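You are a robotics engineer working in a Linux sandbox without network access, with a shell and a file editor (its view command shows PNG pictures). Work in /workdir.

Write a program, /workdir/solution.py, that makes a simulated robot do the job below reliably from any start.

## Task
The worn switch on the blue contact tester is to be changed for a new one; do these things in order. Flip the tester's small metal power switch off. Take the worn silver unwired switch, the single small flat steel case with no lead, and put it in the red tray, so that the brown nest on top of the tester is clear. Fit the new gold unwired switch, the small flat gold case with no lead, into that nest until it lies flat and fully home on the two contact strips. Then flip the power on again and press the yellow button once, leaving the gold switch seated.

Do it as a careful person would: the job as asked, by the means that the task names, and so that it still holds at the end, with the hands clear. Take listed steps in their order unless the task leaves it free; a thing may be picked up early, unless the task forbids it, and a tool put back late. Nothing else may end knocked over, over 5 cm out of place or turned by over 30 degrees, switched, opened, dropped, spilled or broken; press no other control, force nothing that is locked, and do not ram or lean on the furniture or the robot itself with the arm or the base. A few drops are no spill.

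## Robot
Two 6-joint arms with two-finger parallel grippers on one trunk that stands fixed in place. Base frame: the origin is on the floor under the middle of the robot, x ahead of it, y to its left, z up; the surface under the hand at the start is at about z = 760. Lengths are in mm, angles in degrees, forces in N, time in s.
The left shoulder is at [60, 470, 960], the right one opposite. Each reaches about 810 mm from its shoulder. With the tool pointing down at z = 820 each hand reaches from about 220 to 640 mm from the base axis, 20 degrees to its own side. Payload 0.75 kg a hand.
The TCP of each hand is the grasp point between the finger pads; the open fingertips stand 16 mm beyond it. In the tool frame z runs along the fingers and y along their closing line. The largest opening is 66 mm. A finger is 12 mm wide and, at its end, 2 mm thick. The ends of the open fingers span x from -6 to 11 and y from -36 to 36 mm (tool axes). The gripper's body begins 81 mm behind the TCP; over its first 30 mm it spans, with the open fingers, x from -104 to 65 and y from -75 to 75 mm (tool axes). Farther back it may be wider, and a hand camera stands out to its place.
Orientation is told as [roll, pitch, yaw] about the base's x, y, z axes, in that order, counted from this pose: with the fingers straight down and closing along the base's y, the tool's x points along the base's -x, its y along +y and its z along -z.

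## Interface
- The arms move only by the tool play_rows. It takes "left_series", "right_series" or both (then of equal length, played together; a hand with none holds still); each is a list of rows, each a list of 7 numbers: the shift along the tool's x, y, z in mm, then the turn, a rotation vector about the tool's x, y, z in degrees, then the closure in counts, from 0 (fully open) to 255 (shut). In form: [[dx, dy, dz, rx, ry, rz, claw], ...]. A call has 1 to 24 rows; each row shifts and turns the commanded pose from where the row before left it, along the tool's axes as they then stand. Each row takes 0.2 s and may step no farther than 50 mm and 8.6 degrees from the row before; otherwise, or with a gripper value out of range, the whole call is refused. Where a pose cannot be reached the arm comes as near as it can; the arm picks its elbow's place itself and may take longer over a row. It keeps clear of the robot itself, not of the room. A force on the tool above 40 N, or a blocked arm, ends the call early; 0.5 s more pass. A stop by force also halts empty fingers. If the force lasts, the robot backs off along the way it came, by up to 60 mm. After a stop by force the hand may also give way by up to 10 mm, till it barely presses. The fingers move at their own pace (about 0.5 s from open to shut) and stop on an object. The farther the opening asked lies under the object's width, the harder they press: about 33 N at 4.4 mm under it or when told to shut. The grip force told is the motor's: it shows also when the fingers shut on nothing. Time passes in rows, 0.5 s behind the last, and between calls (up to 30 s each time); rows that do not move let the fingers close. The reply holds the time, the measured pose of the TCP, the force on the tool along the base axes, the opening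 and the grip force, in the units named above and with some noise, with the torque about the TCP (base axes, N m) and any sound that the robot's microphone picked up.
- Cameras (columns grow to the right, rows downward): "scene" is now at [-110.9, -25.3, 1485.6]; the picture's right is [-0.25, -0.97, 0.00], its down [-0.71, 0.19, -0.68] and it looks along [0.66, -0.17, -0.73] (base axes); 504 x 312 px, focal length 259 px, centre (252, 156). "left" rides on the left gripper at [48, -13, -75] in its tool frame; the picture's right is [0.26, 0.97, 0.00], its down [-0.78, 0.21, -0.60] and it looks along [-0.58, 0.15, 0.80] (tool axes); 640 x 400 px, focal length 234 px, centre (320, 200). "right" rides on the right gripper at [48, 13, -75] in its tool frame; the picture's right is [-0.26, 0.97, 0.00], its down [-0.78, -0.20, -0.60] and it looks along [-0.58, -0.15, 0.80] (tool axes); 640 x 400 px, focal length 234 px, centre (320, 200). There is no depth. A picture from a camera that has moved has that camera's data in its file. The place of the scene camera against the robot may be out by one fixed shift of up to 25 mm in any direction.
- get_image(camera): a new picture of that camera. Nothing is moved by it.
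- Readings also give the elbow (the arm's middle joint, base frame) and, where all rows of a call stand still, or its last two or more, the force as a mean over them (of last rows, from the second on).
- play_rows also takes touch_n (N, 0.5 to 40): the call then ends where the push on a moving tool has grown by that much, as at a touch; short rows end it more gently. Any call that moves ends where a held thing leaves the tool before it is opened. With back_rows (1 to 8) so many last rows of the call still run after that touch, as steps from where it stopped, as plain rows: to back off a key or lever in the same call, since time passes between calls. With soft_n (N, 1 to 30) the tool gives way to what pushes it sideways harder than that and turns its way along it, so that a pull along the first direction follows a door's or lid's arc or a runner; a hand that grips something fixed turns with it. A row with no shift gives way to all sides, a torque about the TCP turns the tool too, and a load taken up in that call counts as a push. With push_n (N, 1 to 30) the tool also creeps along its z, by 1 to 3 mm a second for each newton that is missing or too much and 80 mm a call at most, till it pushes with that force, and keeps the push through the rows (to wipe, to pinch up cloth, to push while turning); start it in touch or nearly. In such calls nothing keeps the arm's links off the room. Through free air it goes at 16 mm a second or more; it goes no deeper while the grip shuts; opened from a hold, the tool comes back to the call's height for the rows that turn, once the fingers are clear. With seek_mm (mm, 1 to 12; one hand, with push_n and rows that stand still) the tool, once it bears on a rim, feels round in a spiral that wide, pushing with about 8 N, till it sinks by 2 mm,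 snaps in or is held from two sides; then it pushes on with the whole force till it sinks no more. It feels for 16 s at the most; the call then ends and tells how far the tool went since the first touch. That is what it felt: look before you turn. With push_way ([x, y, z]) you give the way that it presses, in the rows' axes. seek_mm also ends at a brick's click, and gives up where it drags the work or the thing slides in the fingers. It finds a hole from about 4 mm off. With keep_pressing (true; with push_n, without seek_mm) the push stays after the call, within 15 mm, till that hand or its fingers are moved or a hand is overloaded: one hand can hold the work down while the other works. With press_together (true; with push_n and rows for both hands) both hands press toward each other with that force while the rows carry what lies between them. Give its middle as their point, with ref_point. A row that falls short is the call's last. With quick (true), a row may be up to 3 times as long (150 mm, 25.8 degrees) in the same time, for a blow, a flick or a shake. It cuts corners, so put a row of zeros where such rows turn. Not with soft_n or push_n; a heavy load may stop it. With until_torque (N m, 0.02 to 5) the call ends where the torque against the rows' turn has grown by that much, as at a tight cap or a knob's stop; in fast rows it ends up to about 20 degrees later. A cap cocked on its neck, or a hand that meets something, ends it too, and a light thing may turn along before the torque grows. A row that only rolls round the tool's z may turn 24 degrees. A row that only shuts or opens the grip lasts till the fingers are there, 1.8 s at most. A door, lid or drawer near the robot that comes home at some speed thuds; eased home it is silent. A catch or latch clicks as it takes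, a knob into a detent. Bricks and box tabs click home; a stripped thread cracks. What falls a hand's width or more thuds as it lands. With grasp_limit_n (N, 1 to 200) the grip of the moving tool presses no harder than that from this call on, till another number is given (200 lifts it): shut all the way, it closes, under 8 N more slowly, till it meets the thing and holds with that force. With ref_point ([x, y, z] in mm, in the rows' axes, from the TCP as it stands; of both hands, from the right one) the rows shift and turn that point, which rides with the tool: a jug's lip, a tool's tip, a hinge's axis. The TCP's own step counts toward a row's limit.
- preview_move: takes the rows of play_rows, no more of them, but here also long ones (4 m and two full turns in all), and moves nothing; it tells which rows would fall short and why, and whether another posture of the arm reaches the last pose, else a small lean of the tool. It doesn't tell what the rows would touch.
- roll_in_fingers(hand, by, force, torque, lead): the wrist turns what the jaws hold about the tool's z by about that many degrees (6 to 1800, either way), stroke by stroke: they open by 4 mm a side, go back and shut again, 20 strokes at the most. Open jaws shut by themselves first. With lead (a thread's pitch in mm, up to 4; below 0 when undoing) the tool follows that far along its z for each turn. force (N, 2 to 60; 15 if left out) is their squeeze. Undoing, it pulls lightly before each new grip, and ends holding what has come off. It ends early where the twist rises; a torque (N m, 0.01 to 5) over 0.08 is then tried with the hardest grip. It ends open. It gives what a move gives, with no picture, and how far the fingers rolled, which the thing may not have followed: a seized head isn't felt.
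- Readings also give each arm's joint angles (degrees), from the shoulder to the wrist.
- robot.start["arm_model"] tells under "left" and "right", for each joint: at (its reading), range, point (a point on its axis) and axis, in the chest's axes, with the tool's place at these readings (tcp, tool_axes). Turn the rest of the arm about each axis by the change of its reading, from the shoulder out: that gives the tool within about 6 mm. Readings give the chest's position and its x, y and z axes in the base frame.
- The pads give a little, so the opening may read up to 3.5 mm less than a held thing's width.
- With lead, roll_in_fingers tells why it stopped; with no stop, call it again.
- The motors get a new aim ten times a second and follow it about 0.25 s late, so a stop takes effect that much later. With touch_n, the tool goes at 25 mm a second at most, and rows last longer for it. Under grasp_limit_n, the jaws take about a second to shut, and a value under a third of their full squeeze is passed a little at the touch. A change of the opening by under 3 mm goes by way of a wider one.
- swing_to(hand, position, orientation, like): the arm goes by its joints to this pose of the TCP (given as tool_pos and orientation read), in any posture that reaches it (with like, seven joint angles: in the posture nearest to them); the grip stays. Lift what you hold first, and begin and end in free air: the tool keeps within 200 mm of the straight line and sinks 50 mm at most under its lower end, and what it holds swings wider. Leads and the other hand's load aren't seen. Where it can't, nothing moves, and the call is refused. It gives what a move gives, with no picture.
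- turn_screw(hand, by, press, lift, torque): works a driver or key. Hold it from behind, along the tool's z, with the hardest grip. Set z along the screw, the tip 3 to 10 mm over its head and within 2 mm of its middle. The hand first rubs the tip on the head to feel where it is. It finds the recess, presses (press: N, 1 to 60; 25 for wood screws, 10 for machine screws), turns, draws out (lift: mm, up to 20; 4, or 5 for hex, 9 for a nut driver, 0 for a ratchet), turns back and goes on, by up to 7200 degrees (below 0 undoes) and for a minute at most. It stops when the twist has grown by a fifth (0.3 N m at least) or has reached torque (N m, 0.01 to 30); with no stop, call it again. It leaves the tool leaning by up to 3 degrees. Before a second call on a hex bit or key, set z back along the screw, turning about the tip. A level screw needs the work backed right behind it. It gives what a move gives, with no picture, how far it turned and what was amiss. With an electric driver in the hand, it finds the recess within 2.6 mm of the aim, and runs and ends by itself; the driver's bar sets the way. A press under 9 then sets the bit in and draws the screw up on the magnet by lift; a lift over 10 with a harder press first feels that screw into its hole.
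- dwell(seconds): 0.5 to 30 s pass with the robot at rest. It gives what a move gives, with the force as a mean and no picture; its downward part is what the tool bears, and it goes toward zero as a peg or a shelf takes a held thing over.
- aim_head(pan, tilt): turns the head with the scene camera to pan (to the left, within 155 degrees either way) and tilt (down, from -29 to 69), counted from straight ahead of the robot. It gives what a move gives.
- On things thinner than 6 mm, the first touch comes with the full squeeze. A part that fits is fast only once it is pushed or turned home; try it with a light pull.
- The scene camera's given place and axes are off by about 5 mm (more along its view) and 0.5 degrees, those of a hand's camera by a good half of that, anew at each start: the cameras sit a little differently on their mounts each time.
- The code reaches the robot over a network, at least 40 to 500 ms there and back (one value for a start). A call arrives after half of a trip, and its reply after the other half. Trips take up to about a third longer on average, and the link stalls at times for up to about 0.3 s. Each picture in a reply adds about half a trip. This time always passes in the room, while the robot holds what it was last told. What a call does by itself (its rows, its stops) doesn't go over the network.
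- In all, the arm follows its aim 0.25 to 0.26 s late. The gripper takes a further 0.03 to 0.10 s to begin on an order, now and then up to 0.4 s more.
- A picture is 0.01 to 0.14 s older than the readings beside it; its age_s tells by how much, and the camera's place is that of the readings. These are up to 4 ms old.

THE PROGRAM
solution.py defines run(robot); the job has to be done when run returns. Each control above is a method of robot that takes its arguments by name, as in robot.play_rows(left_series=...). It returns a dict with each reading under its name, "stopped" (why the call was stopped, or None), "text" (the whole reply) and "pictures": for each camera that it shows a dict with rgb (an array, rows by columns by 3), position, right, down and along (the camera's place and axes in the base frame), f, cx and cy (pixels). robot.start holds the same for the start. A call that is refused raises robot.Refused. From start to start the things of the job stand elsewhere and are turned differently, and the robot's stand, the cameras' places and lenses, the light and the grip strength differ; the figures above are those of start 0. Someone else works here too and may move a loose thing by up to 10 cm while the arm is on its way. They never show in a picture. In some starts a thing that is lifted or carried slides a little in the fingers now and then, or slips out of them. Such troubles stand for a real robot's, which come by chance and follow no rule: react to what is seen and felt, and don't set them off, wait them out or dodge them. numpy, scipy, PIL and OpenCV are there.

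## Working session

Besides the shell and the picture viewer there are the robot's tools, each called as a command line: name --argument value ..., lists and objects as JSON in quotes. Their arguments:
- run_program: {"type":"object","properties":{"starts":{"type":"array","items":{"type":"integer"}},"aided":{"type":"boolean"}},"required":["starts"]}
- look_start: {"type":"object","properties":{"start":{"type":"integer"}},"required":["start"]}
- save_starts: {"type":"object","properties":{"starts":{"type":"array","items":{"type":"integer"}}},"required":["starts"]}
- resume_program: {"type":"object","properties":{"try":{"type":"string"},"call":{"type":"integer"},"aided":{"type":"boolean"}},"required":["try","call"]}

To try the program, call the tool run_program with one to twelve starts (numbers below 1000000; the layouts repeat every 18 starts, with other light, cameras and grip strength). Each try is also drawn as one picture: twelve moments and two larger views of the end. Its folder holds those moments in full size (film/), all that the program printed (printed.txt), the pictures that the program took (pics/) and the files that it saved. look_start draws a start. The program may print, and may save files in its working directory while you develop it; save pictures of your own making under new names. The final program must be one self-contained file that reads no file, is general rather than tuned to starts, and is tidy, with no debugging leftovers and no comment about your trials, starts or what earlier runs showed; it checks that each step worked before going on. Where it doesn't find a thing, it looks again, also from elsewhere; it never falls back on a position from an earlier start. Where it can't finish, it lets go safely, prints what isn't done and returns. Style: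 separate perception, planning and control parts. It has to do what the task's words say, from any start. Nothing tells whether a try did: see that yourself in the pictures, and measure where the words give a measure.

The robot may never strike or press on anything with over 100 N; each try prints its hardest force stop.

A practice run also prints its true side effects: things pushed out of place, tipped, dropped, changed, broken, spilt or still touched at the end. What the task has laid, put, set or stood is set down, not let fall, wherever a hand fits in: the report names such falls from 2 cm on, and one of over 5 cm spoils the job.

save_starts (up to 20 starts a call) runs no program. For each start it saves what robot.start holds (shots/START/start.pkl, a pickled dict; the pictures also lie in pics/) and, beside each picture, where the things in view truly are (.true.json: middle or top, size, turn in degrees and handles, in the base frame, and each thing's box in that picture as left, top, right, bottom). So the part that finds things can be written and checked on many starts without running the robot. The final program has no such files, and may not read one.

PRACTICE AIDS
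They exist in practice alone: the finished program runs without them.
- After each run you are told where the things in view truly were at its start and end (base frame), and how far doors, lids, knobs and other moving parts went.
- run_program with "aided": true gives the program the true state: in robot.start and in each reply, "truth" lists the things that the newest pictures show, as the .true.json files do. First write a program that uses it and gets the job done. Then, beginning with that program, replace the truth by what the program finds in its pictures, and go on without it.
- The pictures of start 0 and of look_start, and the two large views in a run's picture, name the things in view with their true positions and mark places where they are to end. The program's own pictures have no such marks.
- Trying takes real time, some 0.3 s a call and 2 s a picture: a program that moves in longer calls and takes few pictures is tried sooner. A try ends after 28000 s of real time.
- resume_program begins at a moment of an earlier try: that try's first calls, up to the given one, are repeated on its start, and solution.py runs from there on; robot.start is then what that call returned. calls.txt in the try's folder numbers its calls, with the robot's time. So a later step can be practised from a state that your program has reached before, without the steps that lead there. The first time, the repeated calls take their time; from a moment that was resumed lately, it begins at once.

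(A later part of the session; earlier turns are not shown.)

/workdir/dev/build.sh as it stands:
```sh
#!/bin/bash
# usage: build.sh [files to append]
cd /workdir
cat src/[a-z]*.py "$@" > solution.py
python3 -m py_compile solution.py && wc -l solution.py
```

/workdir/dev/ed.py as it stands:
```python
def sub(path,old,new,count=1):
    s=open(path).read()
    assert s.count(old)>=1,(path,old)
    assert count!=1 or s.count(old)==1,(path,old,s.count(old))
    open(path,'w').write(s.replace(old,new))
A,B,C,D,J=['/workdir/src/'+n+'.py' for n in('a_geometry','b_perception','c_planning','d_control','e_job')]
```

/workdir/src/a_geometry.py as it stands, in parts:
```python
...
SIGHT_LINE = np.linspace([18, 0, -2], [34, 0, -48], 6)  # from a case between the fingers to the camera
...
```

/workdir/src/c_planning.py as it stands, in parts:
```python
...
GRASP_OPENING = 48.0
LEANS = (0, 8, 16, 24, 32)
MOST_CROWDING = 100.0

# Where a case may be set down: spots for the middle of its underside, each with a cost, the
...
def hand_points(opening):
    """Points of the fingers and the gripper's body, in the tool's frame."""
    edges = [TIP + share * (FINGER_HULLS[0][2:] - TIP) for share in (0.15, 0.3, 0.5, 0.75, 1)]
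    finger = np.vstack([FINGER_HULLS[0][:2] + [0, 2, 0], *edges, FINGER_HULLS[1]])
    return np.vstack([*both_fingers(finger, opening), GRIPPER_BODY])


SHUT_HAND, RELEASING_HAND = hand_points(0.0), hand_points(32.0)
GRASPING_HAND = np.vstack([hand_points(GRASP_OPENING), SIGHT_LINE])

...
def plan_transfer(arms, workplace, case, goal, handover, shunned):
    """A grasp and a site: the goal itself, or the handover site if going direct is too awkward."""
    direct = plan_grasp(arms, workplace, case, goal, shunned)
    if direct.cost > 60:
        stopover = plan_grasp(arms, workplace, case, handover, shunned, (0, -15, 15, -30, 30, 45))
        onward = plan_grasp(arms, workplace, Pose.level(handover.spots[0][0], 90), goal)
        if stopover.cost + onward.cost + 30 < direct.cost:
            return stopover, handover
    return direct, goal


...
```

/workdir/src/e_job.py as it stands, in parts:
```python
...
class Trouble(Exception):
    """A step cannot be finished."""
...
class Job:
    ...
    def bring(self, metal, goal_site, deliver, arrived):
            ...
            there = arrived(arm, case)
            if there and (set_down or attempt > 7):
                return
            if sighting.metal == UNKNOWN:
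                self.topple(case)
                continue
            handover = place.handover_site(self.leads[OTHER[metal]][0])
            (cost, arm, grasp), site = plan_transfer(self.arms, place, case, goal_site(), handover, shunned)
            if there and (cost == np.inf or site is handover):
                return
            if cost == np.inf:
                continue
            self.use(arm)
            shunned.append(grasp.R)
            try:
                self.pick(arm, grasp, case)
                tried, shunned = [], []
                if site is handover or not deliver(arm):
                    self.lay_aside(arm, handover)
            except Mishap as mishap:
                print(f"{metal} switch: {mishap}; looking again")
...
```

run_program --starts '[0,16,22]' --aided true

```text
start 0: the program ran to its end; ended at 415 s after 226 calls; force stops 0; side effects: unwired switch was let fall 5 cm into its place; picture: runs/026_start0/film.png
truly, at the start (base frame, mm): tester power switch middle [501.0, -43.0, 839.0], turned to 18.0 degrees (shut -18.0, open 18.0); unwired switch middle [500.0, 65.0, 836.0], turned -90.0 degrees; red parts tray top [320.0, -170.0, 763.0], turned -90.0 degrees; unwired switch middle [340.0, 50.0, 764.0], turned -90.0 degrees; tester nest top [500.0, 82.0, 830.0], turned -90.0 degrees; test button middle [497.0, 10.0, 827.0], slid to -0.0 (shut 0.0, open 4.0); parts tray middle [320.0, -170.0, 780.0], turned -90.0 degrees; wired switch middle [314.0, 399.0, 843.0], turned -47.0 degrees; heat dial middle [514.0, -281.0, 845.0], turned to 0.0 degrees (shut 0.0, open 180.0); switch bunch middle [473.0, 380.0, 789.0], turned -90.0 degrees; switch bunch middle [536.0, 332.0, 805.0], turned -90.0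 degrees; white sleeve bunch middle [475.0, 408.0, 822.0], turned -87.0 degrees; wired switch middle [327.0, 450.0, 805.0], turned -159.0 degrees; steel case middle [267.0, 431.0, 764.0], turned -110.0 degrees; wired switch middle [346.0, 494.0, 858.0], turned -72.0 degrees; switch bunch middle [463.0, 459.0, 821.0], turned -90.0 degrees
truly, at the end (base frame, mm): tester power switch middle [501.0, -43.0, 839.0], turned to 18.0 degrees (shut -18.0, open 18.0); unwired switch middle [402.0, -96.0, 764.0], turned 177.0 degrees; red parts tray top [322.0, -168.0, 763.0], turned -90.0 degrees; unwired switch middle [340.0, 50.0, 764.0], turned -90.0 degrees; tester nest top [500.0, 82.0, 830.0], turned -90.0 degrees; test button middle [497.0, 10.0, 827.0], slid to -0.0 (shut 0.0, open 4.0); wired switch middle [314.0, 399.0, 843.0], turned -47.0 degrees; wired switch middle [346.0, 494.0, 858.0], turned -72.0 degrees; wired switch middle [328.0, 546.0, 870.0], turned -100.0 degrees; wired switch middle [331.0, 538.0, 862.0], turned -76.0 degrees; wired switch middle [327.0, 450.0, 805.0], turned -159.0 degrees; wired switch middle [401.0, 516.0, 858.0], turned -91.0 degrees; white sleeve bunch middle [475.0, 408.0, 822.0], turned -87.0 degrees; wired switch middle [386.0, 548.0, 857.0], turned -75.0 degrees; switch bunch middle [463.0, 459.0, 821.0], turned -90.0 degrees; steel case middle [267.0, 431.0, 764.0], turned -110.0 degrees
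truly, parts that move: tester power switch turns from -18 (shut) to 18 (open) degrees: 18 at the start, 18 to 18 on the way, 18 at the end; test button slides from 0 (shut) to 4 (open) mm: -0 at the start, -0 to -0 on the way, -0 at the end; heat dial turns from 0 (shut) to 180 (open) degrees: 0 at the start, 0 to 0 on the way, 0 at the end; cooling fan switch turns from -18 (shut) to 18 (open) degrees: -18 at the start, -18 to -18 on the way, -18 at the end
recover: ok looks 7-18 topple 0 mishap 0 stop 0
recover: TROUBLE the silver switch was not found looks 21-79 topple 0 mishap 0 stop 0

start 16: the program ran to its end; ended at 959 s after 497 calls; force stops 0; side effects: tray fail was pushed out of place; picture: runs/026_start16/film.png
truly, at the start (base frame, mm): tester power switch middle [501.0, -43.0, 839.0], turned to 18.0 degrees (shut -18.0, open 18.0); unwired switch middle [505.0, 97.0, 836.0], turned 62.0 degrees; red parts tray top [356.0, -97.0, 763.0], turned 64.0 degrees; unwired switch middle [280.0, 42.0, 764.0], turned -171.0 degrees; tester nest top [500.0, 82.0, 830.0], turned -90.0 degrees; test button middle [497.0, 10.0, 827.0], slid to -0.0 (shut 0.0, open 4.0); parts tray middle [356.0, -97.0, 780.0], turned 64.0 degrees; heat dial middle [514.0, -281.0, 845.0], turned to 0.0 degrees (shut 0.0, open 180.0); wired switch middle [314.0, 399.0, 843.0], turned -47.0 degrees; switch bunch middle [473.0, 380.0, 789.0], turned -90.0 degrees; switch bunch middle [536.0, 332.0, 805.0], turned -90.0 degrees; white sleeve bunch middle [475.0, 408.0, 822.0], turned -87.0 degrees
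truly, at the end (base frame, mm): tester power switch middle [501.0, -43.0, 839.0], turned to 18.0 degrees (shut -18.0, open 18.0); unwired switch middle [348.0, 1.0, 772.0], turned 0.0 degrees; red parts tray top [357.0, 48.0, 767.0], turned 0.0 degrees; unwired switch middle [282.0, 43.0, 764.0], turned -172.0 degrees; tester nest top [500.0, 82.0, 830.0], turned -90.0 degrees; test button middle [497.0, 10.0, 827.0], slid to -0.0 (shut 0.0, open 4.0); wired switch middle [315.0, 399.0, 841.0], turned -44.0 degrees; wired switch middle [346.0, 494.0, 859.0], turned -72.0 degrees; wired switch middle [328.0, 546.0, 870.0], turned -101.0 degrees; wired switch middle [401.0, 516.0, 858.0], turned -91.0 degrees; white sleeve bunch middle [473.0, 408.0, 821.0], turned -89.0 degrees; wired switch middle [386.0, 548.0, 856.0], turned -75.0 degrees; switch bunch middle [464.0, 459.0, 820.0], turned -90.0 degrees; cooling fan switch middle [510.0, -336.0, 852.0], turned to -18.0 degrees (shut -18.0, open 18.0); wired switch middle [312.0, 513.0, 788.0], turned -81.0 degrees; heat dial middle [514.0, -281.0, 845.0], turned to 0.0 degrees (shut 0.0, open 180.0)
truly, parts that move: tester power switch turns from -18 (shut) to 18 (open) degrees: 18 at the start, 18 to 18 on the way, 18 at the end; test button slides from 0 (shut) to 4 (open) mm: -0 at the start, -0 to -0 on the way, -0 at the end; heat dial turns from 0 (shut) to 180 (open) degrees: 0 at the start, 0 to 0 on the way, 0 at the end; cooling fan switch turns from -18 (shut) to 18 (open) degrees: -18 at the start, -18 to -18 on the way, -18 at the end
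recover: ok looks 11-20 topple 0 mishap 0 stop 0
recover: ok looks 23-34 topple 0 mishap 0 stop 0
recover: ok looks 37-45 topple 0 mishap 0 stop 0
recover: TROUBLE the silver switch could not be put in its place looks 48-128 topple 0 mishap 5 stop 0

start 22: the program ran to its end; ended at 707 s after 407 calls; force stops 0; side effects: unwired switch was let fall 4 cm into its place; picture: runs/026_start22/film.png
truly, at the start (base frame, mm): unwired switch middle [562.0, 239.0, 836.0], turned -125.0 degrees; red parts tray top [418.0, 73.0, 763.0], turned 126.0 degrees; unwired switch middle [322.0, 285.0, 764.0], turned 101.0 degrees; tester nest top [550.0, 232.0, 830.0], turned -90.0 degrees; test button middle [547.0, 160.0, 827.0], slid to -0.0 (shut 0.0, open 4.0); parts tray middle [418.0, 73.0, 780.0], turned 126.0 degrees; heat dial middle [564.0, -131.0, 845.0], turned to 0.0 degrees (shut 0.0, open 180.0); cooling fan switch middle [560.0, -186.0, 852.0], turned to -18.0 degrees (shut -18.0, open 18.0); wired switch middle [364.0, 549.0, 843.0], turned -47.0 degrees
truly, at the end (base frame, mm): tester power switch middle [551.0, 107.0, 839.0], turned to 18.0 degrees (shut -18.0, open 18.0); unwired switch middle [481.0, 119.0, 764.0], turned -108.0 degrees; red parts tray top [419.0, 71.0, 763.0], turned 126.0 degrees; unwired switch middle [322.0, 285.0, 764.0], turned 101.0 degrees; tester nest top [550.0, 232.0, 830.0], turned -90.0 degrees; test button middle [547.0, 160.0, 827.0], slid to -0.0 (shut 0.0, open 4.0); wired switch middle [364.0, 549.0, 843.0], turned -47.0 degrees; wired switch middle [396.0, 644.0, 858.0], turned -72.0 degrees; white sleeve bunch middle [525.0, 558.0, 822.0], turned -87.0 degrees; switch bunch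 middle [523.0, 530.0, 789.0], turned -90.0 degrees; switch bunch middle [513.0, 609.0, 821.0], turned -90.0 degrees; wired switch middle [378.0, 696.0, 870.0], turned -100.0 degrees; wired switch middle [451.0, 666.0, 858.0], turned -91.0 degrees; switch bunch middle [586.0, 482.0, 805.0], turned -90.0 degrees; white sleeve bunch middle [590.0, 529.0, 828.0], turned -91.0 degrees; wired switch middle [436.0, 698.0, 857.0], turned -75.0 degrees
truly, parts that move: test button slides from 0 (shut) to 4 (open) mm: -0 at the start, -0 to -0 on the way, -0 at the end; heat dial turns from 0 (shut) to 180 (open) degrees: 0 at the start, 0 to 0 on the way, 0 at the end; cooling fan switch turns from -18 (shut) to 18 (open) degrees: -18 at the start, -18 to -18 on the way, -18 at the end; tester power switch turns from -18 (shut) to 18 (open) degrees: 18 at the start, 18 to 18 on the way, 18 at the end
recover: ok looks 6-13 topple 0 mishap 0 stop 0
recover: TROUBLE the silver switch could not be put in its place looks 16-160 topple 0 mishap 4 stop 0
```

```bash
cd /workdir; for s in 16 22 0; do echo == $s; sed -E 's/ +/ /g; s/\[ /[/g' runs/026_start$s/trace.txt | grep -E '^(PLAN|FOUND|PRINT|TASK|RESULT|DROP| grip 0|LAY_)' | cut -c1-110 | awk '/^DROP/{n++} {print}' | tail -n +3 | head -$([ $s = 16 ] && echo 110 || echo 50) | awk '{k=$0} k!=p{print} {p=k}'; done
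```

```text
== 16
 grip 0 l tip[5.3 14.1 6. ] h-27 l17 w22.8
LAY_ASIDE
FOUND [-153. 5.7 -72. ] y89.9 t0.0 q2.02 silver
PLAN 42 ('right', 90, 24, 'skew', 0) direct
 grip 0 r tip[-153.7 6.1 -66.5] h90 l23 w17.8
DROP r tip[-66.6 -277.8 -19.6] h-35 l2 w17.8
TASK recover
FOUND [-78.8 -275.6 -72. ] y-2.0 t0.0 q1.90 silver
PLAN 58 ('right', -2, 8, 'skew', 0) direct
 grip 0 r tip[-76. -270.9 -66.6] h-1 l8 w17.8
LAY_IN_TRAY
FOUND [-141.6 -184.3 -69. ] y30.4 t0.0 q2.09 silver
RESULT recover: ok looks 11-20 topple 0 mishap 0 stop 0
FOUND [-141.7 -184.3 -69. ] y30.4 t0.0 q2.00 silver
PLAN 33 ('right', 30, 0, 'skew', 0) direct
 grip 0 r tip[-141.4 -179.6 -64.1] h30 l1 w17.8
DROP r tip[-67.2 -290.9 -23.1] h43 l1 w17.8
TASK recover
FOUND [-68.9 -294. -72. ] y43.2 t0.0 q2.22 silver
PLAN 331 ('right', 13, 24, 'skew', -30) handover
 grip 0 r tip[-66.4 -290.2 -64.8] h11 l23 w17.8
 grip 0 r tip[-67.9 -292.6 -67.8] h11 l23 w18.0
LAY_ASIDE
FOUND [-149.5 11.8 -72. ] y89.3 t0.0 q1.97 silver
PLAN 42 ('left', -1, 24, 'skew', 0) direct
 grip 0 l tip[-150.4 15.1 -67.4] h2 l24 w22.8
LAY_IN_TRAY
FOUND [-142.1 -179.7 -69. ] y29.6 t0.0 q1.91 silver
RESULT recover: ok looks 23-34 topple 0 mishap 0 stop 0
FOUND [-142.4 -179.8 -69. ] y29.8 t0.0 q1.95 silver
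PLAN 13 ('right', 30, 0, 'skew', 0) direct
 grip 0 r tip[-138.7 -180.5 -64.5] h30 l1 w18.0
DROP r tip[-135.8 -286.6 -22.2] h49 l0 w17.8
TASK recover
FOUND [-133.1 -286.9 -72. ] y47.9 t0.0 q2.01 silver
PLAN 84 ('right', 48, 24, 'skew', 0) direct
 grip 0 r tip[-133. -283.2 -67. ] h48 l21 w17.8
LAY_IN_TRAY
FOUND [-136.4 -181.3 -69. ] y31.3 t0.0 q2.06 silver
RESULT recover: ok looks 37-45 topple 0 mishap 0 stop 0
FOUND [-136.4 -181.3 -69. ] y31.6 t0.0 q2.05 silver
PLAN 14 ('right', 31, 0, 'skew', 0) direct
 grip 0 r tip[-134.9 -176.4 -63.9] h31 l1 w17.8
 grip 0 r tip[-135.9 -178.1 -66.9] h31 l1 w17.8
DROP r tip[-111. -192. -23.4] h37 l0 w17.8
TASK recover
FOUND [-108. -193.9 -69. ] y37.5 t0.0 q2.13 silver
PLAN 223 ('left', -38, 24, 'skew', 15) handover
 grip 0 l tip[-109.8 -189.9 -60.5] h-38 l24 w0.0
 grip 0 l tip[-108.9 -195.1 -60.3] h-38 l25 w0.0
 grip 0 l tip[-110.2 -189.7 -64.5] h-38 l24 w0.0
PRINT silver switch: the fingers did not close squarely on the case; looking again
FOUND [-108. -220.1 -69. ] y42.2 t0.0 q2.16 silver
PLAN 210 ('right', 57, 24, 'skew', 15) handover
 grip 0 r tip[-106.4 -217.5 -63. ] h57 l22 w20.6
LAY_ASIDE
FOUND [-157.3 20.8 -72. ] y1.2 t0.0 q1.81 silver
PLAN 48 ('right', 91, 24, 'skew', 0) direct
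PRINT silver switch: the case was not seen there; looking again
FOUND [-157.9 20.1 -72. ] y170.3 t0.0 q1.85 silver
PLAN 49 ('left', -10, 24, 'skew', 0) direct
PRINT silver switch: the fingertips met something beside the case; looking again
FOUND [-155.1 11.6 -72. ] y3.1 t0.0 q2.14 silver
PLAN 63 ('left', -87, 16, 'skew', 0) direct
PRINT silver switch: the case was not seen there; looking again
FOUND [-153. 10.4 -72. ] y2.5 t0.0 q2.25 silver
PLAN 82 ('right', 92, 24, 'skew', 0) direct
PRINT silver switch: the case was not seen there; looking again
FOUND [-147.6 22. -72. ] y3.8 t0.0 q1.65 silver
PLAN 90 ('left', 4, 24, 'skew', 0) direct
 grip 0 l tip[-149.6 18.1 -65.3] h5 l24 w20.4
LAY_IN_TRAY
LAY_ASIDE
FOUND [-152.1 6.2 -72. ] y178.9 t0.0 q1.87 silver
PLAN 318 ('left', -1, 32, 'skew', 0) direct
 grip 0 l tip[-150. 4.1 -65. ] h1 l33 w20.4
LAY_IN_TRAY
LAY_ASIDE
FOUND [-149. -78.9 -72. ] y-1.6 t0.0 q1.91 silver
PLAN inf ('left', -2, 0, 'skew', 0) direct
FOUND [-149.7 -79.9 -72. ] y-0.6 t0.0 q2.23 silver
PLAN inf ('left', -1, 0, 'skew', 0) direct
FOUND [-149.9 -80.1 -72. ] y-0.2 t0.0 q2.33 silver
PLAN inf ('left', 0, 0, 'skew', 0) direct
FOUND [-149.9 -79.9 -72. ] y-0.9 t0.0 q2.16 silver
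PLAN inf ('left', -1, 0, 'skew', 0) direct
FOUND [-144.9 -79.6 -72. ] y-0.2 t0.0 q2.17 silver
PLAN inf ('left', 0, 0, 'skew', 0) direct
FOUND [-25.8 -172.6 -72. ] y1.2 t0.0 q1.59 silver
PLAN inf None direct
RESULT recover: TROUBLE the silver switch could not be put in its place looks 48-128 topple 0 mishap 5 stop 0
== 22
 grip 0 l tip[11.8 6.6 3.3] h-30 l8 w22.8
DROP l tip[-155.5 -38.6 -22.8] h-25 l0 w22.8
TASK recover
FOUND [-156.8 -36. -72. ] y59.7 t0.0 q2.25 silver
PLAN 22 ('left', -25, 16, 'skew', 0) direct
 grip 0 l tip[-155.9 -37.3 -65.9] h-23 l15 w22.8
LAY_IN_TRAY
FOUND [-131.6 -158.4 -69. ] y55.1 t0.0 q2.08 silver
RESULT recover: ok looks 6-13 topple 0 mishap 0 stop 0
FOUND [-131.4 -158.5 -69. ] y54.0 t0.0 q2.01 silver
PLAN 14 ('left', -31, 0, 'skew', 0) direct
 grip 0 l tip[-132.8 -158.6 -66.3] h-30 l1 w22.8
DROP l tip[-73.9 -110.1 -23.5] h-21 l5 w22.8
TASK recover
FOUND [-68.1 -113.2 -72. ] y72.0 t0.0 q2.00 silver
PLAN inf None direct
FOUND [-68. -113.2 -72. ] y71.3 t0.0 q1.93 silver
PLAN inf None direct
FOUND [-68.1 -113.2 -72. ] y71.8 t0.0 q2.00 silver
PLAN inf None direct
FOUND [58.4 -2.2 -9.2] y90.2 t0.0 q1.54 silver
PLAN 15 ('left', 5, 16, 'skew', 0) direct
 grip 0 l tip[79.4 -21.2 -0.2] h6 l16 w0.0
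 grip 0 l tip[76.8 -19.3 -7.3] h6 l16 w0.0
PRINT silver switch: the fingers did not close squarely on the case; looking again
FOUND [-68.2 -113.5 -72. ] y72.1 t0.0 q2.36 silver
PLAN inf None direct
FOUND [-59.9 -140. -72. ] y90.2 t0.0 q1.50 silver
PLAN inf None direct
FOUND [-68.2 -113.5 -72. ] y71.9 t0.0 q2.37 silver
PLAN inf None direct
FOUND [-59.9 -140.1 -72. ] y90.0 t0.0 q1.48 silver
PLAN inf None direct
FOUND [-68.2 -113.5 -72. ] y71.9 t0.0 q2.39 silver
PLAN inf None direct
FOUND [57.4 0.4 -9.2] y89.5 t0.0 q1.83 glare
PLAN 49 ('left', 5, 8, 'skew', 0) direct
 grip 0 l tip[58. 24.7 -7.7] h5 l7 w0.0
PRINT silver switch: the fingers did not close squarely on the case; looking again
FOUND [60. 26.5 -9.2] y-1.0 t0.0 q1.65 glare
PLAN 42 ('left', -86, 16, 'skew', 0) direct
 grip 0 l tip[59.9 28. -5.3] h-86 l16 w0.0
PRINT silver switch: the fingers did not close squarely on the case; looking again
FOUND [-68.4 -113.6 -72. ] y71.7 t0.0 q2.32 silver
PLAN inf None direct
FOUND [60.9 23.1 -9.2] y179.5 t0.0 q1.62 glare
PLAN 35 ('left', 95, 0, 'skew', 0) direct
 grip 0 l tip[61.9 23.3 -7.4] h95 l0 w0.0
PRINT silver switch: the fingers did not close squarely on the case; looking again
FOUND [-60.4 -138.9 -72. ] y89.9 t0.0 q1.47 silver
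== 0
 grip 0 l tip[0.8 -18.3 5.9] h1 l24 w22.6
DROP l tip[-63.7 -69.6 -21.5] h-40 l14 w22.6
TASK recover
FOUND [-64.4 -74.1 -72. ] y49.8 t0.0 q1.93 silver
PLAN 299 ('left', -9, 32, 'skew', 30) handover
 grip 0 l tip[-64.4 -71.2 -64.9] h-7 l32 w22.9
LAY_ASIDE
FOUND [-148.7 45.2 -72. ] y89.6 t0.0 q2.28 silver
PLAN 53 ('right', 91, 32, 'skew', 0) direct
 grip 0 r tip[-148.6 44.7 -67.1] h89 l32 w17.7
LAY_IN_TRAY
FOUND [-171.9 -251.4 -69. ] y-1.3 t0.0 q2.13 silver
RESULT recover: ok looks 7-18 topple 0 mishap 0 stop 0
FOUND [-171.8 -251.3 -69. ] y-1.5 t0.0 q2.14 silver
PLAN 6 ('right', 0, 0, 'skew', 0) direct
 grip 0 r tip[-170.7 -249.1 -64.2] h1 l1 w17.7
DROP r tip[-95.7 -178.1 -23. ] h-2 l1 w17.7
TASK recover
FOUND [-97.3 -177.7 -72. ] y-4.6 t0.0 q1.81 silver
PLAN inf None direct
FOUND [-98.5 -177.7 -72. ] y-4.5 t0.0 q1.97 silver
PLAN inf None direct
FOUND [-24.2 -170.7 -72. ] y-0.5 t0.0 q1.77 silver
PLAN inf None direct
FOUND [-97.8 -177.5 -72. ] y-4.2 t0.0 q1.95 silver
PLAN inf None direct
FOUND [-97.8 -177.5 -72. ] y-4.2 t0.0 q1.95 silver
PLAN inf None direct
FOUND [-98. -177.5 -72. ] y-4.2 t0.0 q1.95 silver
PLAN inf None direct
FOUND [-24. -173.3 -72. ] y172.7 t0.0 q1.50 silver
PLAN inf None direct
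FOUND [-98. -177.4 -72. ] y-4.7 t0.0 q1.92 silver
PLAN inf None direct
RESULT recover: TROUBLE the silver switch was not found looks 21-79 topple 0 mishap 0 stop 0
```

View /workdir/runs/026_start16/film.png

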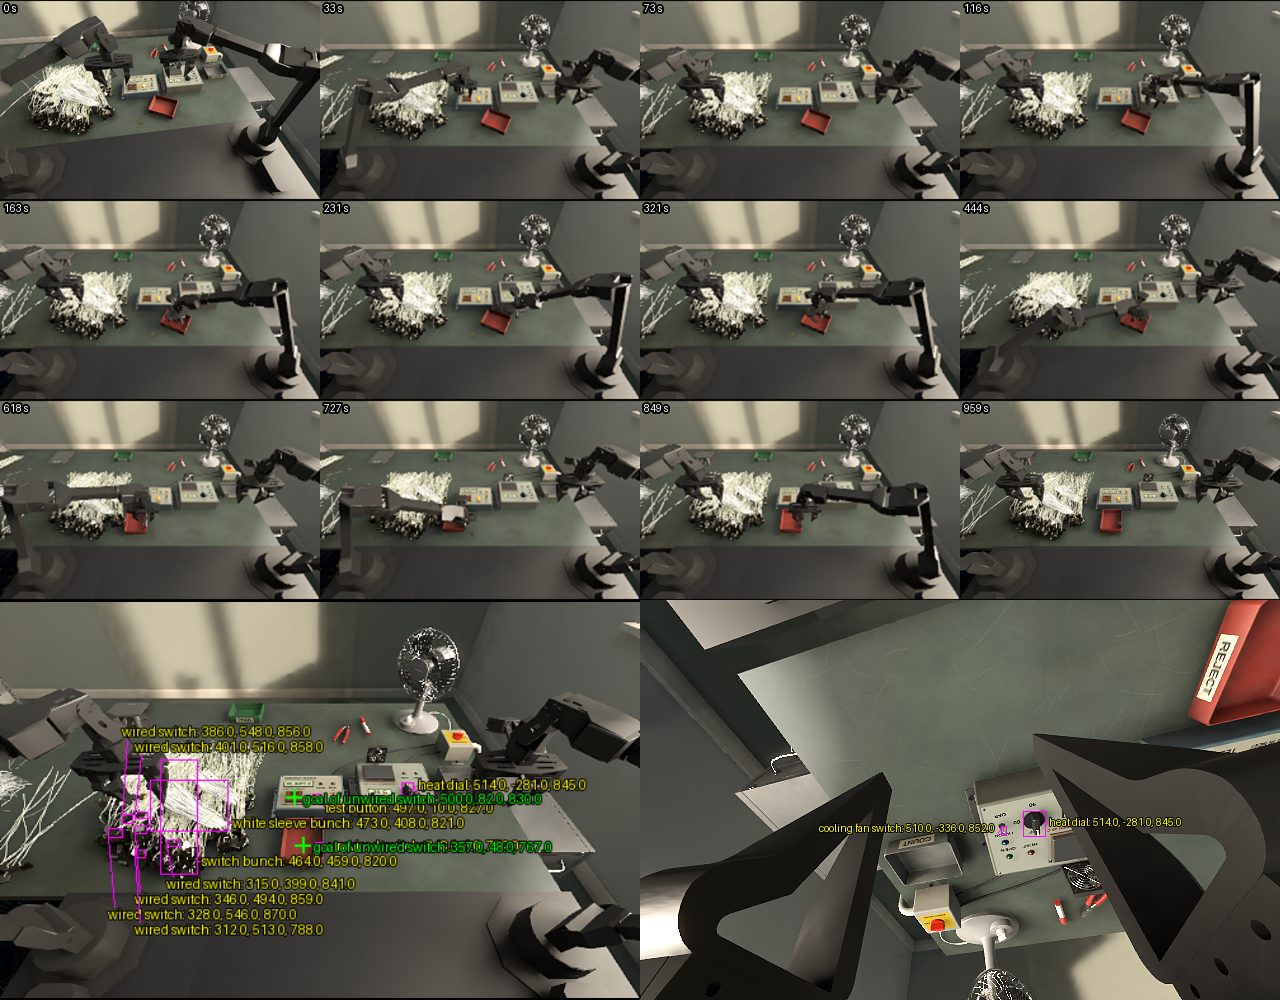

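```bash
cd /workdir; cat > /tmp/e3.py <<'E'
exec(open('dev/ed.py').read())
sub(C,'GRASPING_HAND = np.vstack([hand_points(GRASP_OPENING), SIGHT_LINE])','GRASPING_HAND = np.vstack([hand_points(GRASP_OPENING), RELEASING_HAND, SIGHT_LINE])')
sub(C,'''MOST_CROWDING = 100.0
''','''MOST_CROWDING, AWKWARD = 100.0, 60.0  # on the scale of the costs below
''')
sub(C,'if direct.cost > 60:','if direct.cost > AWKWARD:')
sub(J,'''            if there and (cost == np.inf or site is handover):
                return
            if cost == np.inf:
                continue
''','''            if there and (cost > AWKWARD or site is handover):
                return
            if cost == np.inf:
                if sighting.quality > 1.9 and len(tried) > 1:
                    raise Trouble(f"the {metal} switch lies where the fingers do not fit in")
                continue
''')
E
python3 /tmp/e3.py; dev/build.sh dev/z_debug.py
```

```text
1818 solution.py
```

run_program --starts '[19,21,23,24,25,27]'

```text
start 19: the program ran to its end; ended at 212 s after 125 calls; force stops 0; side effects: none; picture: runs/027_start19/film.png
truly, at the start (base frame, mm): unwired switch middle [500.0, 15.0, 836.0], turned -90.0 degrees; red parts tray top [320.0, -220.0, 763.0], turned -90.0 degrees; unwired switch middle [340.0, 0.0, 764.0], turned -90.0 degrees; tester nest top [500.0, 32.0, 830.0], turned -90.0 degrees; test button middle [497.0, -40.0, 827.0], slid to -0.0 (shut 0.0, open 4.0); heat dial middle [514.0, -331.0, 845.0], turned to 0.0 degrees (shut 0.0, open 180.0); parts tray middle [320.0, -220.0, 780.0], turned -90.0 degrees; wired switch middle [314.0, 349.0, 843.0], turned -47.0 degrees; switch bunch middle [473.0, 330.0, 789.0], turned -90.0 degrees;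 white sleeve bunch middle [475.0, 358.0, 822.0], turned -87.0 degrees; switch bunch middle [536.0, 282.0, 805.0], turned -90.0 degrees; wired switch middle [327.0, 400.0, 805.0], turned -159.0 degrees; wired switch middle [346.0, 444.0, 858.0], turned -72.0 degrees; switch bunch middle [463.0, 409.0, 821.0], turned -90.0 degrees; steel case middle [267.0, 381.0, 764.0], turned -110.0 degrees; white sleeve bunch middle [540.0, 329.0, 828.0], turned -91.0 degrees
truly, at the end (base frame, mm): tester power switch middle [501.0, -93.0, 839.0], turned to 18.0 degrees (shut -18.0, open 18.0); unwired switch middle [322.0, -220.0, 768.0], turned 153.0 degrees; red parts tray top [321.0, -220.0, 763.0], turned -90.0 degrees; unwired switch middle [500.0, 31.0, 834.0], turned -90.0 degrees; tester nest top [500.0, 32.0, 830.0], turned -90.0 degrees; test button middle [497.0, -40.0, 827.0], slid to -0.0 (shut 0.0, open 4.0); wired switch middle [314.0, 349.0, 843.0], turned -47.0 degrees; wired switch middle [346.0, 444.0, 858.0], turned -72.0 degrees; wired switch middle [328.0, 496.0, 870.0], turned -100.0 degrees; wired switch middle [331.0, 488.0, 862.0], turned -76.0 degrees; wired switch middle [327.0, 400.0, 805.0], turned -159.0 degrees; wired switch middle [401.0, 466.0, 858.0], turned -91.0 degrees; wired switch middle [386.0, 498.0, 857.0], turned -75.0 degrees; steel case middle [267.0, 381.0, 764.0], turned -110.0 degrees; wired switch middle [310.0, 463.0, 789.0], turned -81.0 degrees; cooling fan switch middle [510.0, -386.0, 852.0], turned to -18.0 degrees (shut -18.0, open 18.0)
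truly, parts that move: test button slides from 0 (shut) to 4 (open) mm: -0 at the start, -0 to 4 on the way, -0 at the end; heat dial turns from 0 (shut) to 180 (open) degrees: 0 at the start, 0 to 0 on the way, 0 at the end; tester power switch turns from -18 (shut) to 18 (open) degrees: 18 at the start, -18 to 18 on the way, 18 at the end; cooling fan switch turns from -18 (shut) to 18 (open) degrees: -18 at the start, -18 to -18 on the way, -18 at the end

start 21: the program ran to its end; ended at 134 s after 106 calls; force stops 0; side effects: none; picture: runs/027_start21/film.png
truly, at the start (base frame, mm): unwired switch middle [500.0, 215.0, 836.0], turned -90.0 degrees; red parts tray top [320.0, -20.0, 763.0], turned -90.0 degrees; unwired switch middle [340.0, 200.0, 764.0], turned -90.0 degrees; tester nest top [500.0, 232.0, 830.0], turned -90.0 degrees; parts tray middle [320.0, -20.0, 780.0], turned -90.0 degrees; heat dial middle [514.0, -131.0, 845.0], turned to 0.0 degrees (shut 0.0, open 180.0); wired switch middle [314.0, 549.0, 843.0], turned -47.0 degrees; cooling fan switch middle [510.0, -186.0, 852.0], turned to -18.0 degrees (shut -18.0, open 18.0); white sleeve bunch middle [475.0, 558.0, 822.0], turned -87.0 degrees; switch bunch middle [473.0, 530.0, 789.0], turned -90.0 degrees; switch bunch middle [536.0, 482.0, 805.0], turned -90.0 degrees; wired switch middle [346.0, 644.0, 858.0], turned -72.0 degrees; switch bunch middle [463.0, 609.0, 821.0], turned -90.0 degrees; wired switch middle [327.0, 600.0, 805.0], turned -159.0 degrees; white sleeve bunch middle [540.0, 529.0, 828.0], turned -91.0 degrees; wired switch middle [401.0, 666.0, 858.0], turned -91.0 degrees
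truly, at the end (base frame, mm): tester power switch middle [501.0, 107.0, 839.0], turned to 18.0 degrees (shut -18.0, open 18.0); unwired switch middle [318.0, -23.0, 768.0], turned -149.0 degrees; red parts tray top [321.0, -22.0, 763.0], turned -90.0 degrees; unwired switch middle [498.0, 233.0, 834.0], turned -90.0 degrees; tester nest top [500.0, 232.0, 830.0], turned -90.0 degrees; test button middle [497.0, 160.0, 827.0], slid to -0.0 (shut 0.0, open 4.0); wired switch middle [314.0, 549.0, 843.0], turned -47.0 degrees; white sleeve bunch middle [475.0, 558.0, 822.0], turned -87.0 degrees; wired switch middle [346.0, 644.0, 858.0], turned -72.0 degrees; switch bunch middle [473.0, 530.0, 789.0], turned -90.0 degrees; switch bunch middle [463.0, 609.0, 821.0], turned -90.0 degrees; switch bunch middle [536.0, 482.0, 805.0], turned -90.0 degrees; heat dial middle [514.0, -131.0, 845.0], turned to 0.0 degrees (shut 0.0, open 180.0); white sleeve bunch middle [540.0, 529.0, 828.0], turned -91.0 degrees; wired switch middle [328.0, 696.0, 870.0], turned -100.0 degrees; wired switch middle [386.0, 698.0, 857.0], turned -75.0 degrees
truly, parts that move: heat dial turns from 0 (shut) to 180 (open) degrees: 0 at the start, 0 to 0 on the way, 0 at the end; cooling fan switch turns from -18 (shut) to 18 (open) degrees: -18 at the start, -18 to -18 on the way, -18 at the end; tester power switch turns from -18 (shut) to 18 (open) degrees: 18 at the start, -18 to 18 on the way, 18 at the end; test button slides from 0 (shut) to 4 (open) mm: -0 at the start, -0 to 4 on the way, -0 at the end

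start 23: the program ran to its end; ended at 136 s after 110 calls; force stops 0; side effects: none; picture: runs/027_start23/film.png
truly, at the start (base frame, mm): tester power switch middle [501.0, 57.0, 839.0], turned to 18.0 degrees (shut -18.0, open 18.0); unwired switch middle [500.0, 165.0, 836.0], turned -90.0 degrees; red parts tray top [320.0, -70.0, 763.0], turned -90.0 degrees; unwired switch middle [340.0, 150.0, 764.0], turned -90.0 degrees; tester nest top [500.0, 182.0, 830.0], turned -90.0 degrees; test button middle [497.0, 110.0, 827.0], slid to -0.0 (shut 0.0, open 4.0); parts tray middle [320.0, -70.0, 780.0], turned -90.0 degrees; heat dial middle [514.0, -181.0, 845.0], turned to 0.0 degrees (shut 0.0, open 180.0); cooling fan switch middle [510.0, -236.0, 852.0], turned to -18.0 degrees (shut -18.0, open 18.0); wired switch middle [314.0, 499.0, 843.0], turned -47.0 degrees
truly, at the end (base frame, mm): tester power switch middle [501.0, 57.0, 839.0], turned to 18.0 degrees (shut -18.0, open 18.0); unwired switch middle [318.0, -70.0, 768.0], turned -124.0 degrees; red parts tray top [320.0, -70.0, 763.0], turned -90.0 degrees; unwired switch middle [500.0, 183.0, 834.0], turned -90.0 degrees; tester nest top [500.0, 182.0, 830.0], turned -90.0 degrees; test button middle [497.0, 110.0, 827.0], slid to -0.0 (shut 0.0, open 4.0); wired switch middle [314.0, 499.0, 843.0], turned -47.0 degrees; wired switch middle [346.0, 594.0, 858.0], turned -72.0 degrees; white sleeve bunch middle [475.0, 508.0, 822.0], turned -87.0 degrees; cooling fan switch middle [510.0, -236.0, 852.0], turned to -18.0 degrees (shut -18.0, open 18.0); switch bunch middle [473.0, 480.0, 789.0], turned -90.0 degrees; switch bunch middle [464.0, 559.0, 821.0],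 turned -90.0 degrees; steel case middle [267.0, 531.0, 764.0], turned -110.0 degrees; wired switch middle [332.0, 638.0, 862.0], turned -76.0 degrees; wired switch middle [401.0, 616.0, 858.0], turned -91.0 degrees; wired switch middle [328.0, 646.0, 870.0], turned -100.0 degrees
truly, parts that move: tester power switch turns from -18 (shut) to 18 (open) degrees: 18 at the start, -18 to 18 on the way, 18 at the end; test button slides from 0 (shut) to 4 (open) mm: -0 at the start, -0 to 4 on the way, -0 at the end; heat dial turns from 0 (shut) to 180 (open) degrees: 0 at the start, 0 to 0 on the way, 0 at the end; cooling fan switch turns from -18 (shut) to 18 (open) degrees: -18 at the start, -18 to -18 on the way, -18 at the end

start 24: the program ran to its end; ended at 304 s after 164 calls; force stops 0; side effects: none; picture: runs/027_start24/film.png
truly, at the start (base frame, mm): unwired switch middle [511.0, 37.0, 836.0], turned -70.0 degrees; red parts tray top [361.0, -174.0, 763.0], turned -114.0 degrees; unwired switch middle [263.0, -16.0, 764.0], turned 167.0 degrees; tester nest top [500.0, 32.0, 830.0], turned -90.0 degrees; test button middle [497.0, -40.0, 827.0], slid to -0.0 (shut 0.0, open 4.0); heat dial middle [514.0, -331.0, 845.0], turned to 0.0 degrees (shut 0.0, open 180.0); parts tray middle [361.0, -174.0, 780.0], turned -114.0 degrees; wired switch middle [314.0, 349.0, 843.0], turned -47.0 degrees; white sleeve bunch middle [475.0, 358.0, 822.0], turned -87.0 degrees; switch bunch middle [473.0, 330.0, 789.0], turned -90.0 degrees; switch bunch middle [536.0, 282.0, 805.0], turned -90.0 degrees; wired switch middle [327.0, 400.0, 805.0], turned -159.0 degrees; wired switch middle [346.0, 444.0, 858.0], turned -72.0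 degrees; switch bunch middle [464.0, 409.0, 821.0], turned -90.0 degrees; steel case middle [267.0, 381.0, 764.0], turned -110.0 degrees; white sleeve bunch middle [540.0, 329.0, 828.0], turned -91.0 degrees
truly, at the end (base frame, mm): tester power switch middle [501.0, -93.0, 839.0], turned to 18.0 degrees (shut -18.0, open 18.0); unwired switch middle [369.0, -171.0, 768.0], turned -88.0 degrees; red parts tray top [363.0, -174.0, 763.0], turned -114.0 degrees; unwired switch middle [500.0, 33.0, 834.0], turned 90.0 degrees; tester nest top [500.0, 32.0, 830.0], turned -90.0 degrees; test button middle [497.0, -40.0, 827.0], slid to -0.0 (shut 0.0, open 4.0); wired switch middle [314.0, 349.0, 843.0], turned -47.0 degrees; wired switch middle [346.0, 444.0, 858.0], turned -72.0 degrees; wired switch middle [328.0, 496.0, 870.0], turned -100.0 degrees; wired switch middle [332.0, 488.0, 862.0], turned -76.0 degrees; wired switch middle [401.0, 466.0, 858.0], turned -91.0 degrees; wired switch middle [386.0, 498.0, 857.0], turned -75.0 degrees; wired switch middle [310.0, 463.0, 789.0], turned -81.0 degrees; steel case middle [267.0, 381.0, 764.0], turned -110.0 degrees; switch bunch middle [464.0, 409.0, 821.0], turned -90.0 degrees; white sleeve bunch middle [475.0, 358.0, 822.0], turned -87.0 degrees
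truly, parts that move: test button slides from 0 (shut) to 4 (open) mm: -0 at the start, -0 to 4 on the way, -0 at the end; heat dial turns from 0 (shut) to 180 (open) degrees: 0 at the start, 0 to 0 on the way, 0 at the end; tester power switch turns from -18 (shut) to 18 (open) degrees: 18 at the start, -18 to 18 on the way, 18 at the end; cooling fan switch turns from -18 (shut) to 18 (open) degrees: -18 at the start, -18 to -18 on the way, -18 at the end
gold switch: the case was not seen there; looking again

start 25: the program ran to its end; ended at 194 s after 113 calls; force stops 0; side effects: none; picture: runs/027_start25/film.png
truly, at the start (base frame, mm): tester power switch middle [501.0, 7.0, 839.0], turned to 18.0 degrees (shut -18.0, open 18.0); red parts tray top [320.0, -120.0, 763.0], turned -90.0 degrees; unwired switch middle [340.0, 100.0, 764.0], turned -90.0 degrees; tester nest top [500.0, 132.0, 830.0], turned -90.0 degrees; wired switch middle [314.0, 449.0, 843.0], turned -47.0 degrees; switch bunch middle [536.0, 382.0, 805.0], turned -90.0 degrees; white sleeve bunch middle [475.0, 458.0, 822.0], turned -87.0 degrees; switch bunch middle [473.0, 430.0, 789.0], turned -90.0 degrees; parts tray middle [320.0, -120.0, 780.0], turned -90.0 degrees; white sleeve bunch middle [540.0, 429.0, 828.0], turned -91.0 degrees; switch bunch middle [464.0, 509.0, 821.0], turned -90.0 degrees; wired switch middle [327.0, 500.0, 805.0], turned -159.0 degrees; wired switch middle [346.0, 544.0, 858.0], turned -72.0 degrees; heat dial middle [514.0, -231.0, 845.0], turned to 0.0 degrees (shut 0.0, open 180.0); wired switch middle [401.0, 566.0, 858.0], turned -91.0 degrees; switch bunch middle [586.0, 407.0, 784.0], turned -90.0 degrees
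truly, at the end (base frame, mm): tester power switch middle [501.0, 7.0, 839.0], turned to 18.0 degrees (shut -18.0, open 18.0); unwired switch middle [320.0, -94.0, 768.0], turned 179.0 degrees; red parts tray top [320.0, -122.0, 763.0], turned -90.0 degrees; unwired switch middle [499.0, 132.0, 834.0], turned -90.0 degrees; tester nest top [500.0, 132.0, 830.0], turned -90.0 degrees; test button middle [497.0, 60.0, 827.0], slid to -0.0 (shut 0.0, open 4.0); wired switch middle [346.0, 544.0, 858.0], turned -72.0 degrees; wired switch middle [328.0, 596.0, 870.0], turned -100.0 degrees; wired switch middle [401.0, 566.0, 858.0], turned -91.0 degrees; white sleeve bunch middle [475.0, 458.0, 822.0], turned -87.0 degrees; switch bunch middle [464.0, 509.0, 821.0], turned -90.0 degrees; wired switch middle [386.0, 598.0, 857.0], turned -75.0 degrees; cooling fan switch middle [510.0, -286.0, 852.0], turned to -18.0 degrees (shut -18.0, open 18.0); switch bunch middle [473.0, 430.0, 789.0], turned -90.0 degrees; heat dial middle [514.0, -231.0, 845.0], turned to 0.0 degrees (shut 0.0, open 180.0); steel case middle [283.0, 563.0, 764.0], turned -106.0 degrees
truly, parts that move: tester power switch turns from -18 (shut) to 18 (open) degrees: 18 at the start, -18 to 18 on the way, 18 at the end; heat dial turns from 0 (shut) to 180 (open) degrees: 0 at the start, 0 to 0 on the way, 0 at the end; test button slides from 0 (shut) to 4 (open) mm: -0 at the start, -0 to 4 on the way, -0 at the end; cooling fan switch turns from -18 (shut) to 18 (open) degrees: -18 at the start, -18 to -18 on the way, -18 at the end

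start 27: the program ran to its end; ended at 247 s after 151 calls; force stops 0; side effects: none; picture: runs/027_start27/film.png
truly, at the start (base frame, mm): unwired switch middle [493.0, 144.0, 836.0], turned -168.0 degrees; red parts tray top [314.0, -175.0, 763.0], turned 17.0 degrees; unwired switch middle [350.0, 210.0, 764.0], turned -74.0 degrees; tester nest top [500.0, 132.0, 830.0], turned -90.0 degrees; wired switch middle [314.0, 449.0, 843.0], turned -47.0 degrees; switch bunch middle [536.0, 382.0, 805.0], turned -90.0 degrees; white sleeve bunch middle [475.0, 458.0, 822.0], turned -87.0 degrees; switch bunch middle [473.0, 430.0, 789.0], turned -90.0 degrees; white sleeve bunch middle [540.0, 429.0, 828.0], turned -91.0 degrees; switch bunch middle [463.0, 509.0, 821.0], turned -90.0 degrees; wired switch middle [327.0, 500.0, 805.0], turned -159.0 degrees; wired switch middle [346.0, 544.0, 858.0], turned -72.0 degrees; wired switch middle [401.0, 566.0, 858.0], turned -91.0 degrees; steel case middle [267.0, 481.0, 764.0], turned -110.0 degrees; switch bunch middle [585.0, 407.0, 784.0], turned -90.0 degrees; switch lead middle [454.0, 559.0, 841.0]
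truly, at the end (base frame, mm): tester power switch middle [501.0, 7.0, 839.0], turned to 18.0 degrees (shut -18.0, open 18.0); unwired switch middle [314.0, -173.0, 768.0], turned -62.0 degrees; red parts tray top [315.0, -174.0, 763.0], turned 17.0 degrees; unwired switch middle [500.0, 132.0, 834.0], turned -90.0 degrees; tester nest top [500.0, 132.0, 830.0], turned -90.0 degrees; test button middle [497.0, 60.0, 827.0], slid to -0.0 (shut 0.0, open 4.0); wired switch middle [346.0, 543.0, 858.0], turned -72.0 degrees; wired switch middle [328.0, 596.0, 870.0], turned -100.0 degrees; white sleeve bunch middle [473.0, 458.0, 822.0], turned -88.0 degrees; wired switch middle [401.0, 565.0, 858.0], turned -90.0 degrees; switch bunch middle [464.0, 509.0, 821.0], turned -90.0 degrees; switch bunch middle [473.0, 430.0, 789.0], turned -90.0 degrees; cooling fan switch middle [510.0, -286.0, 852.0], turned to -18.0 degrees (shut -18.0, open 18.0); wired switch middle [386.0, 598.0, 857.0], turned -75.0 degrees; parts tray middle [315.0, -174.0, 780.0], turned 17.0 degrees; heat dial middle [514.0, -231.0, 845.0], turned to 0.0 degrees (shut 0.0, open 180.0)
truly, parts that move: heat dial turns from 0 (shut) to 180 (open) degrees: 0 at the start, 0 to 0 on the way, 0 at the end; tester power switch turns from -18 (shut) to 18 (open) degrees: 18 at the start, -18 to 18 on the way, 18 at the end; test button slides from 0 (shut) to 4 (open) mm: -0 at the start, -0 to 4 on the way, -0 at the end; cooling fan switch turns from -18 (shut) to 18 (open) degrees: -18 at the start, -18 to -18 on the way, -18 at the end
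```

```bash
cd /workdir; for s in 19 21 23 24 25 27; do echo == $s; sed -E 's/ +/ /g; s/\[ /[/g' runs/027_start$s/trace.txt | grep -E '^(PLAN|FOUND|PRINT [sg]|LAY_|FLIP| STOP| seated| TRACK| corr | SOUND)' | cut -c1-100 ; done
```

```text
== 19
FLIP_LEVER
 SOUND [('heard', 'click')]
FOUND [0.6 -18.8 0. ] y91.0 t0.0 q1.91 silver
PLAN 82 ('right', 87, 32, 'skew', 0) direct
LAY_IN_TRAY
FOUND [-176.9 -253.4 -69. ] y153.2 t0.0 q2.31 silver
FOUND [-158.3 -32.4 -72. ] y90.5 t0.0 q2.22 gold
PLAN 98 ('left', -3, 24, 'skew', 0) direct
FOUND [-0.3 -0.8 -2. ] y89.4 t0.0 q2.19 gold
 seated [-2. -0.8 -0.8] y90.0 t0.0 q 1.92 room 1.0 gold 
FLIP_LEVER
 SOUND [('heard', 'click')]
 SOUND [('heard', 'click')]
 corr -0.08579717179473711
== 21
FLIP_LEVER
 SOUND [('heard', 'click')]
FOUND [0.5 -17.1 0. ] y90.5 t0.0 q1.96 silver
PLAN 13 ('left', -1, 8, 'skew', 0) direct
LAY_IN_TRAY
FOUND [-183.4 -256.3 -69. ] y30.1 t0.0 q1.84 silver
FOUND [-160.9 -33.3 -72. ] y89.2 t0.0 q2.07 gold
PLAN 55 ('left', -2, 0, 'skew', 0) direct
FOUND [-1.5 0.5 -2. ] y89.6 t0.0 q2.18 gold
 seated [-1.8 0.6 -0.8] y89.9 t0.0 q 2.01 room 1.2 gold 
FLIP_LEVER
 SOUND [('heard', 'click')]
 SOUND [('heard', 'click')]
 corr -0.12091478161520348
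== 23
FLIP_LEVER
 SOUND [('heard', 'click')]
FOUND [0.5 -17.1 0. ] y90.5 t0.0 q2.04 silver
PLAN 23 ('left', 4, 8, 'skew', 0) direct
LAY_IN_TRAY
FOUND [-185.4 -249.3 -69. ] y56.8 t0.0 q2.24 silver
FOUND [-160.9 -30.1 -72. ] y90.3 t0.0 q2.19 gold
PLAN 56 ('left', 4, 0, 'skew', 0) direct
FOUND [0.3 0.3 -2. ] y89.5 t0.0 q2.02 gold
 seated [-0.2 0.2 -0.8] y89.9 t0.0 q 1.88 room 2.7 gold 
FLIP_LEVER
 SOUND [('heard', 'click')]
 SOUND [('heard', 'click')]
 corr -0.10597993710226097
== 24
FLIP_LEVER
 SOUND [('heard', 'click')]
FOUND [10.1 4.8 0. ] y113.6 t0.0 q1.85 silver
PLAN 82 ('right', 22, 32, 'skew', 0) direct
LAY_IN_TRAY
FOUND [-128.7 -204.5 -69. ] y92.6 t0.0 q2.36 silver
FOUND [-237. -49.7 -72. ] y166.7 t0.0 q1.96 gold
PLAN 117 ('left', -105, 32, 'skew', 0) direct
PRINT gold switch: the case was not seen there; looking again
FOUND [-236. -49. -72.] y166.7 t0.0 q1.83 gold
PLAN 14 ('right', 75, 8, 'skew', 0) handover
LAY_ASIDE
FOUND [-157.7 -25.5 -72. ] y91.3 t0.0 q2.13 gold
PLAN 97 ('left', 0, 24, 'skew', 0) direct
FOUND [-0.6 0.1 -2. ] y89.8 t0.0 q2.06 gold
 seated [-1.6 -0.1 -0.8] y90.1 t0.0 q 2.11 room 1.4 gold 
FLIP_LEVER
 SOUND [('heard', 'click')]
 SOUND [('heard', 'click')]
 corr -0.11818196049876059
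== 25
FLIP_LEVER
 SOUND [('heard', 'click')]
FOUND [0.4 -17.1 0. ] y89.8 t0.0 q1.99 silver
PLAN 46 ('left', 1, 8, 'skew', 0) direct
LAY_IN_TRAY
FOUND [-181.5 -226.4 -69. ] y-0.1 t0.0 q1.82 silver
FOUND [-159.5 -31.2 -72. ] y89.6 t0.0 q2.05 gold
PLAN 59 ('left', 1, 0, 'skew', 0) direct
FOUND [-1. -1.3 -2. ] y89.6 t0.0 q1.97 gold
 seated [-1.8 -1.2 -0.8] y90.1 t0.0 q 2.05 room 1.2 gold 
FLIP_LEVER
 SOUND [('heard', 'click')]
 SOUND [('heard', 'click')]
 corr -0.1182324620242849
== 27
FLIP_LEVER
 SOUND [('heard', 'click')]
FOUND [-7. 11.6 0. ] y11.2 t0.0 q2.10 silver
PLAN 16 ('left', -78, 0, 'skew', 0) handover
LAY_ASIDE
FOUND [-172.1 -130.6 -72. ] y88.6 t0.0 q1.74 silver
PLAN 7 ('right', 0, 0, 'skew', 0) direct
LAY_IN_TRAY
FOUND [-185.3 -303.1 -69. ] y117.2 t0.0 q1.93 silver
FOUND [-148.9 78. -72. ] y105.5 t0.0 q2.10 gold
PLAN 63 ('left', 16, 8, 'skew', 0) direct
FOUND [0. -0.6 -2. ] y89.8 t0.0 q2.08 gold
 seated [-0.6 -0.8 -0.8] y88.9 t0.0 q 2.03 room 2.0 gold 
FLIP_LEVER
 SOUND [('heard', 'click')]
 SOUND [('heard', 'click')]
 corr -0.10610703415543782
```

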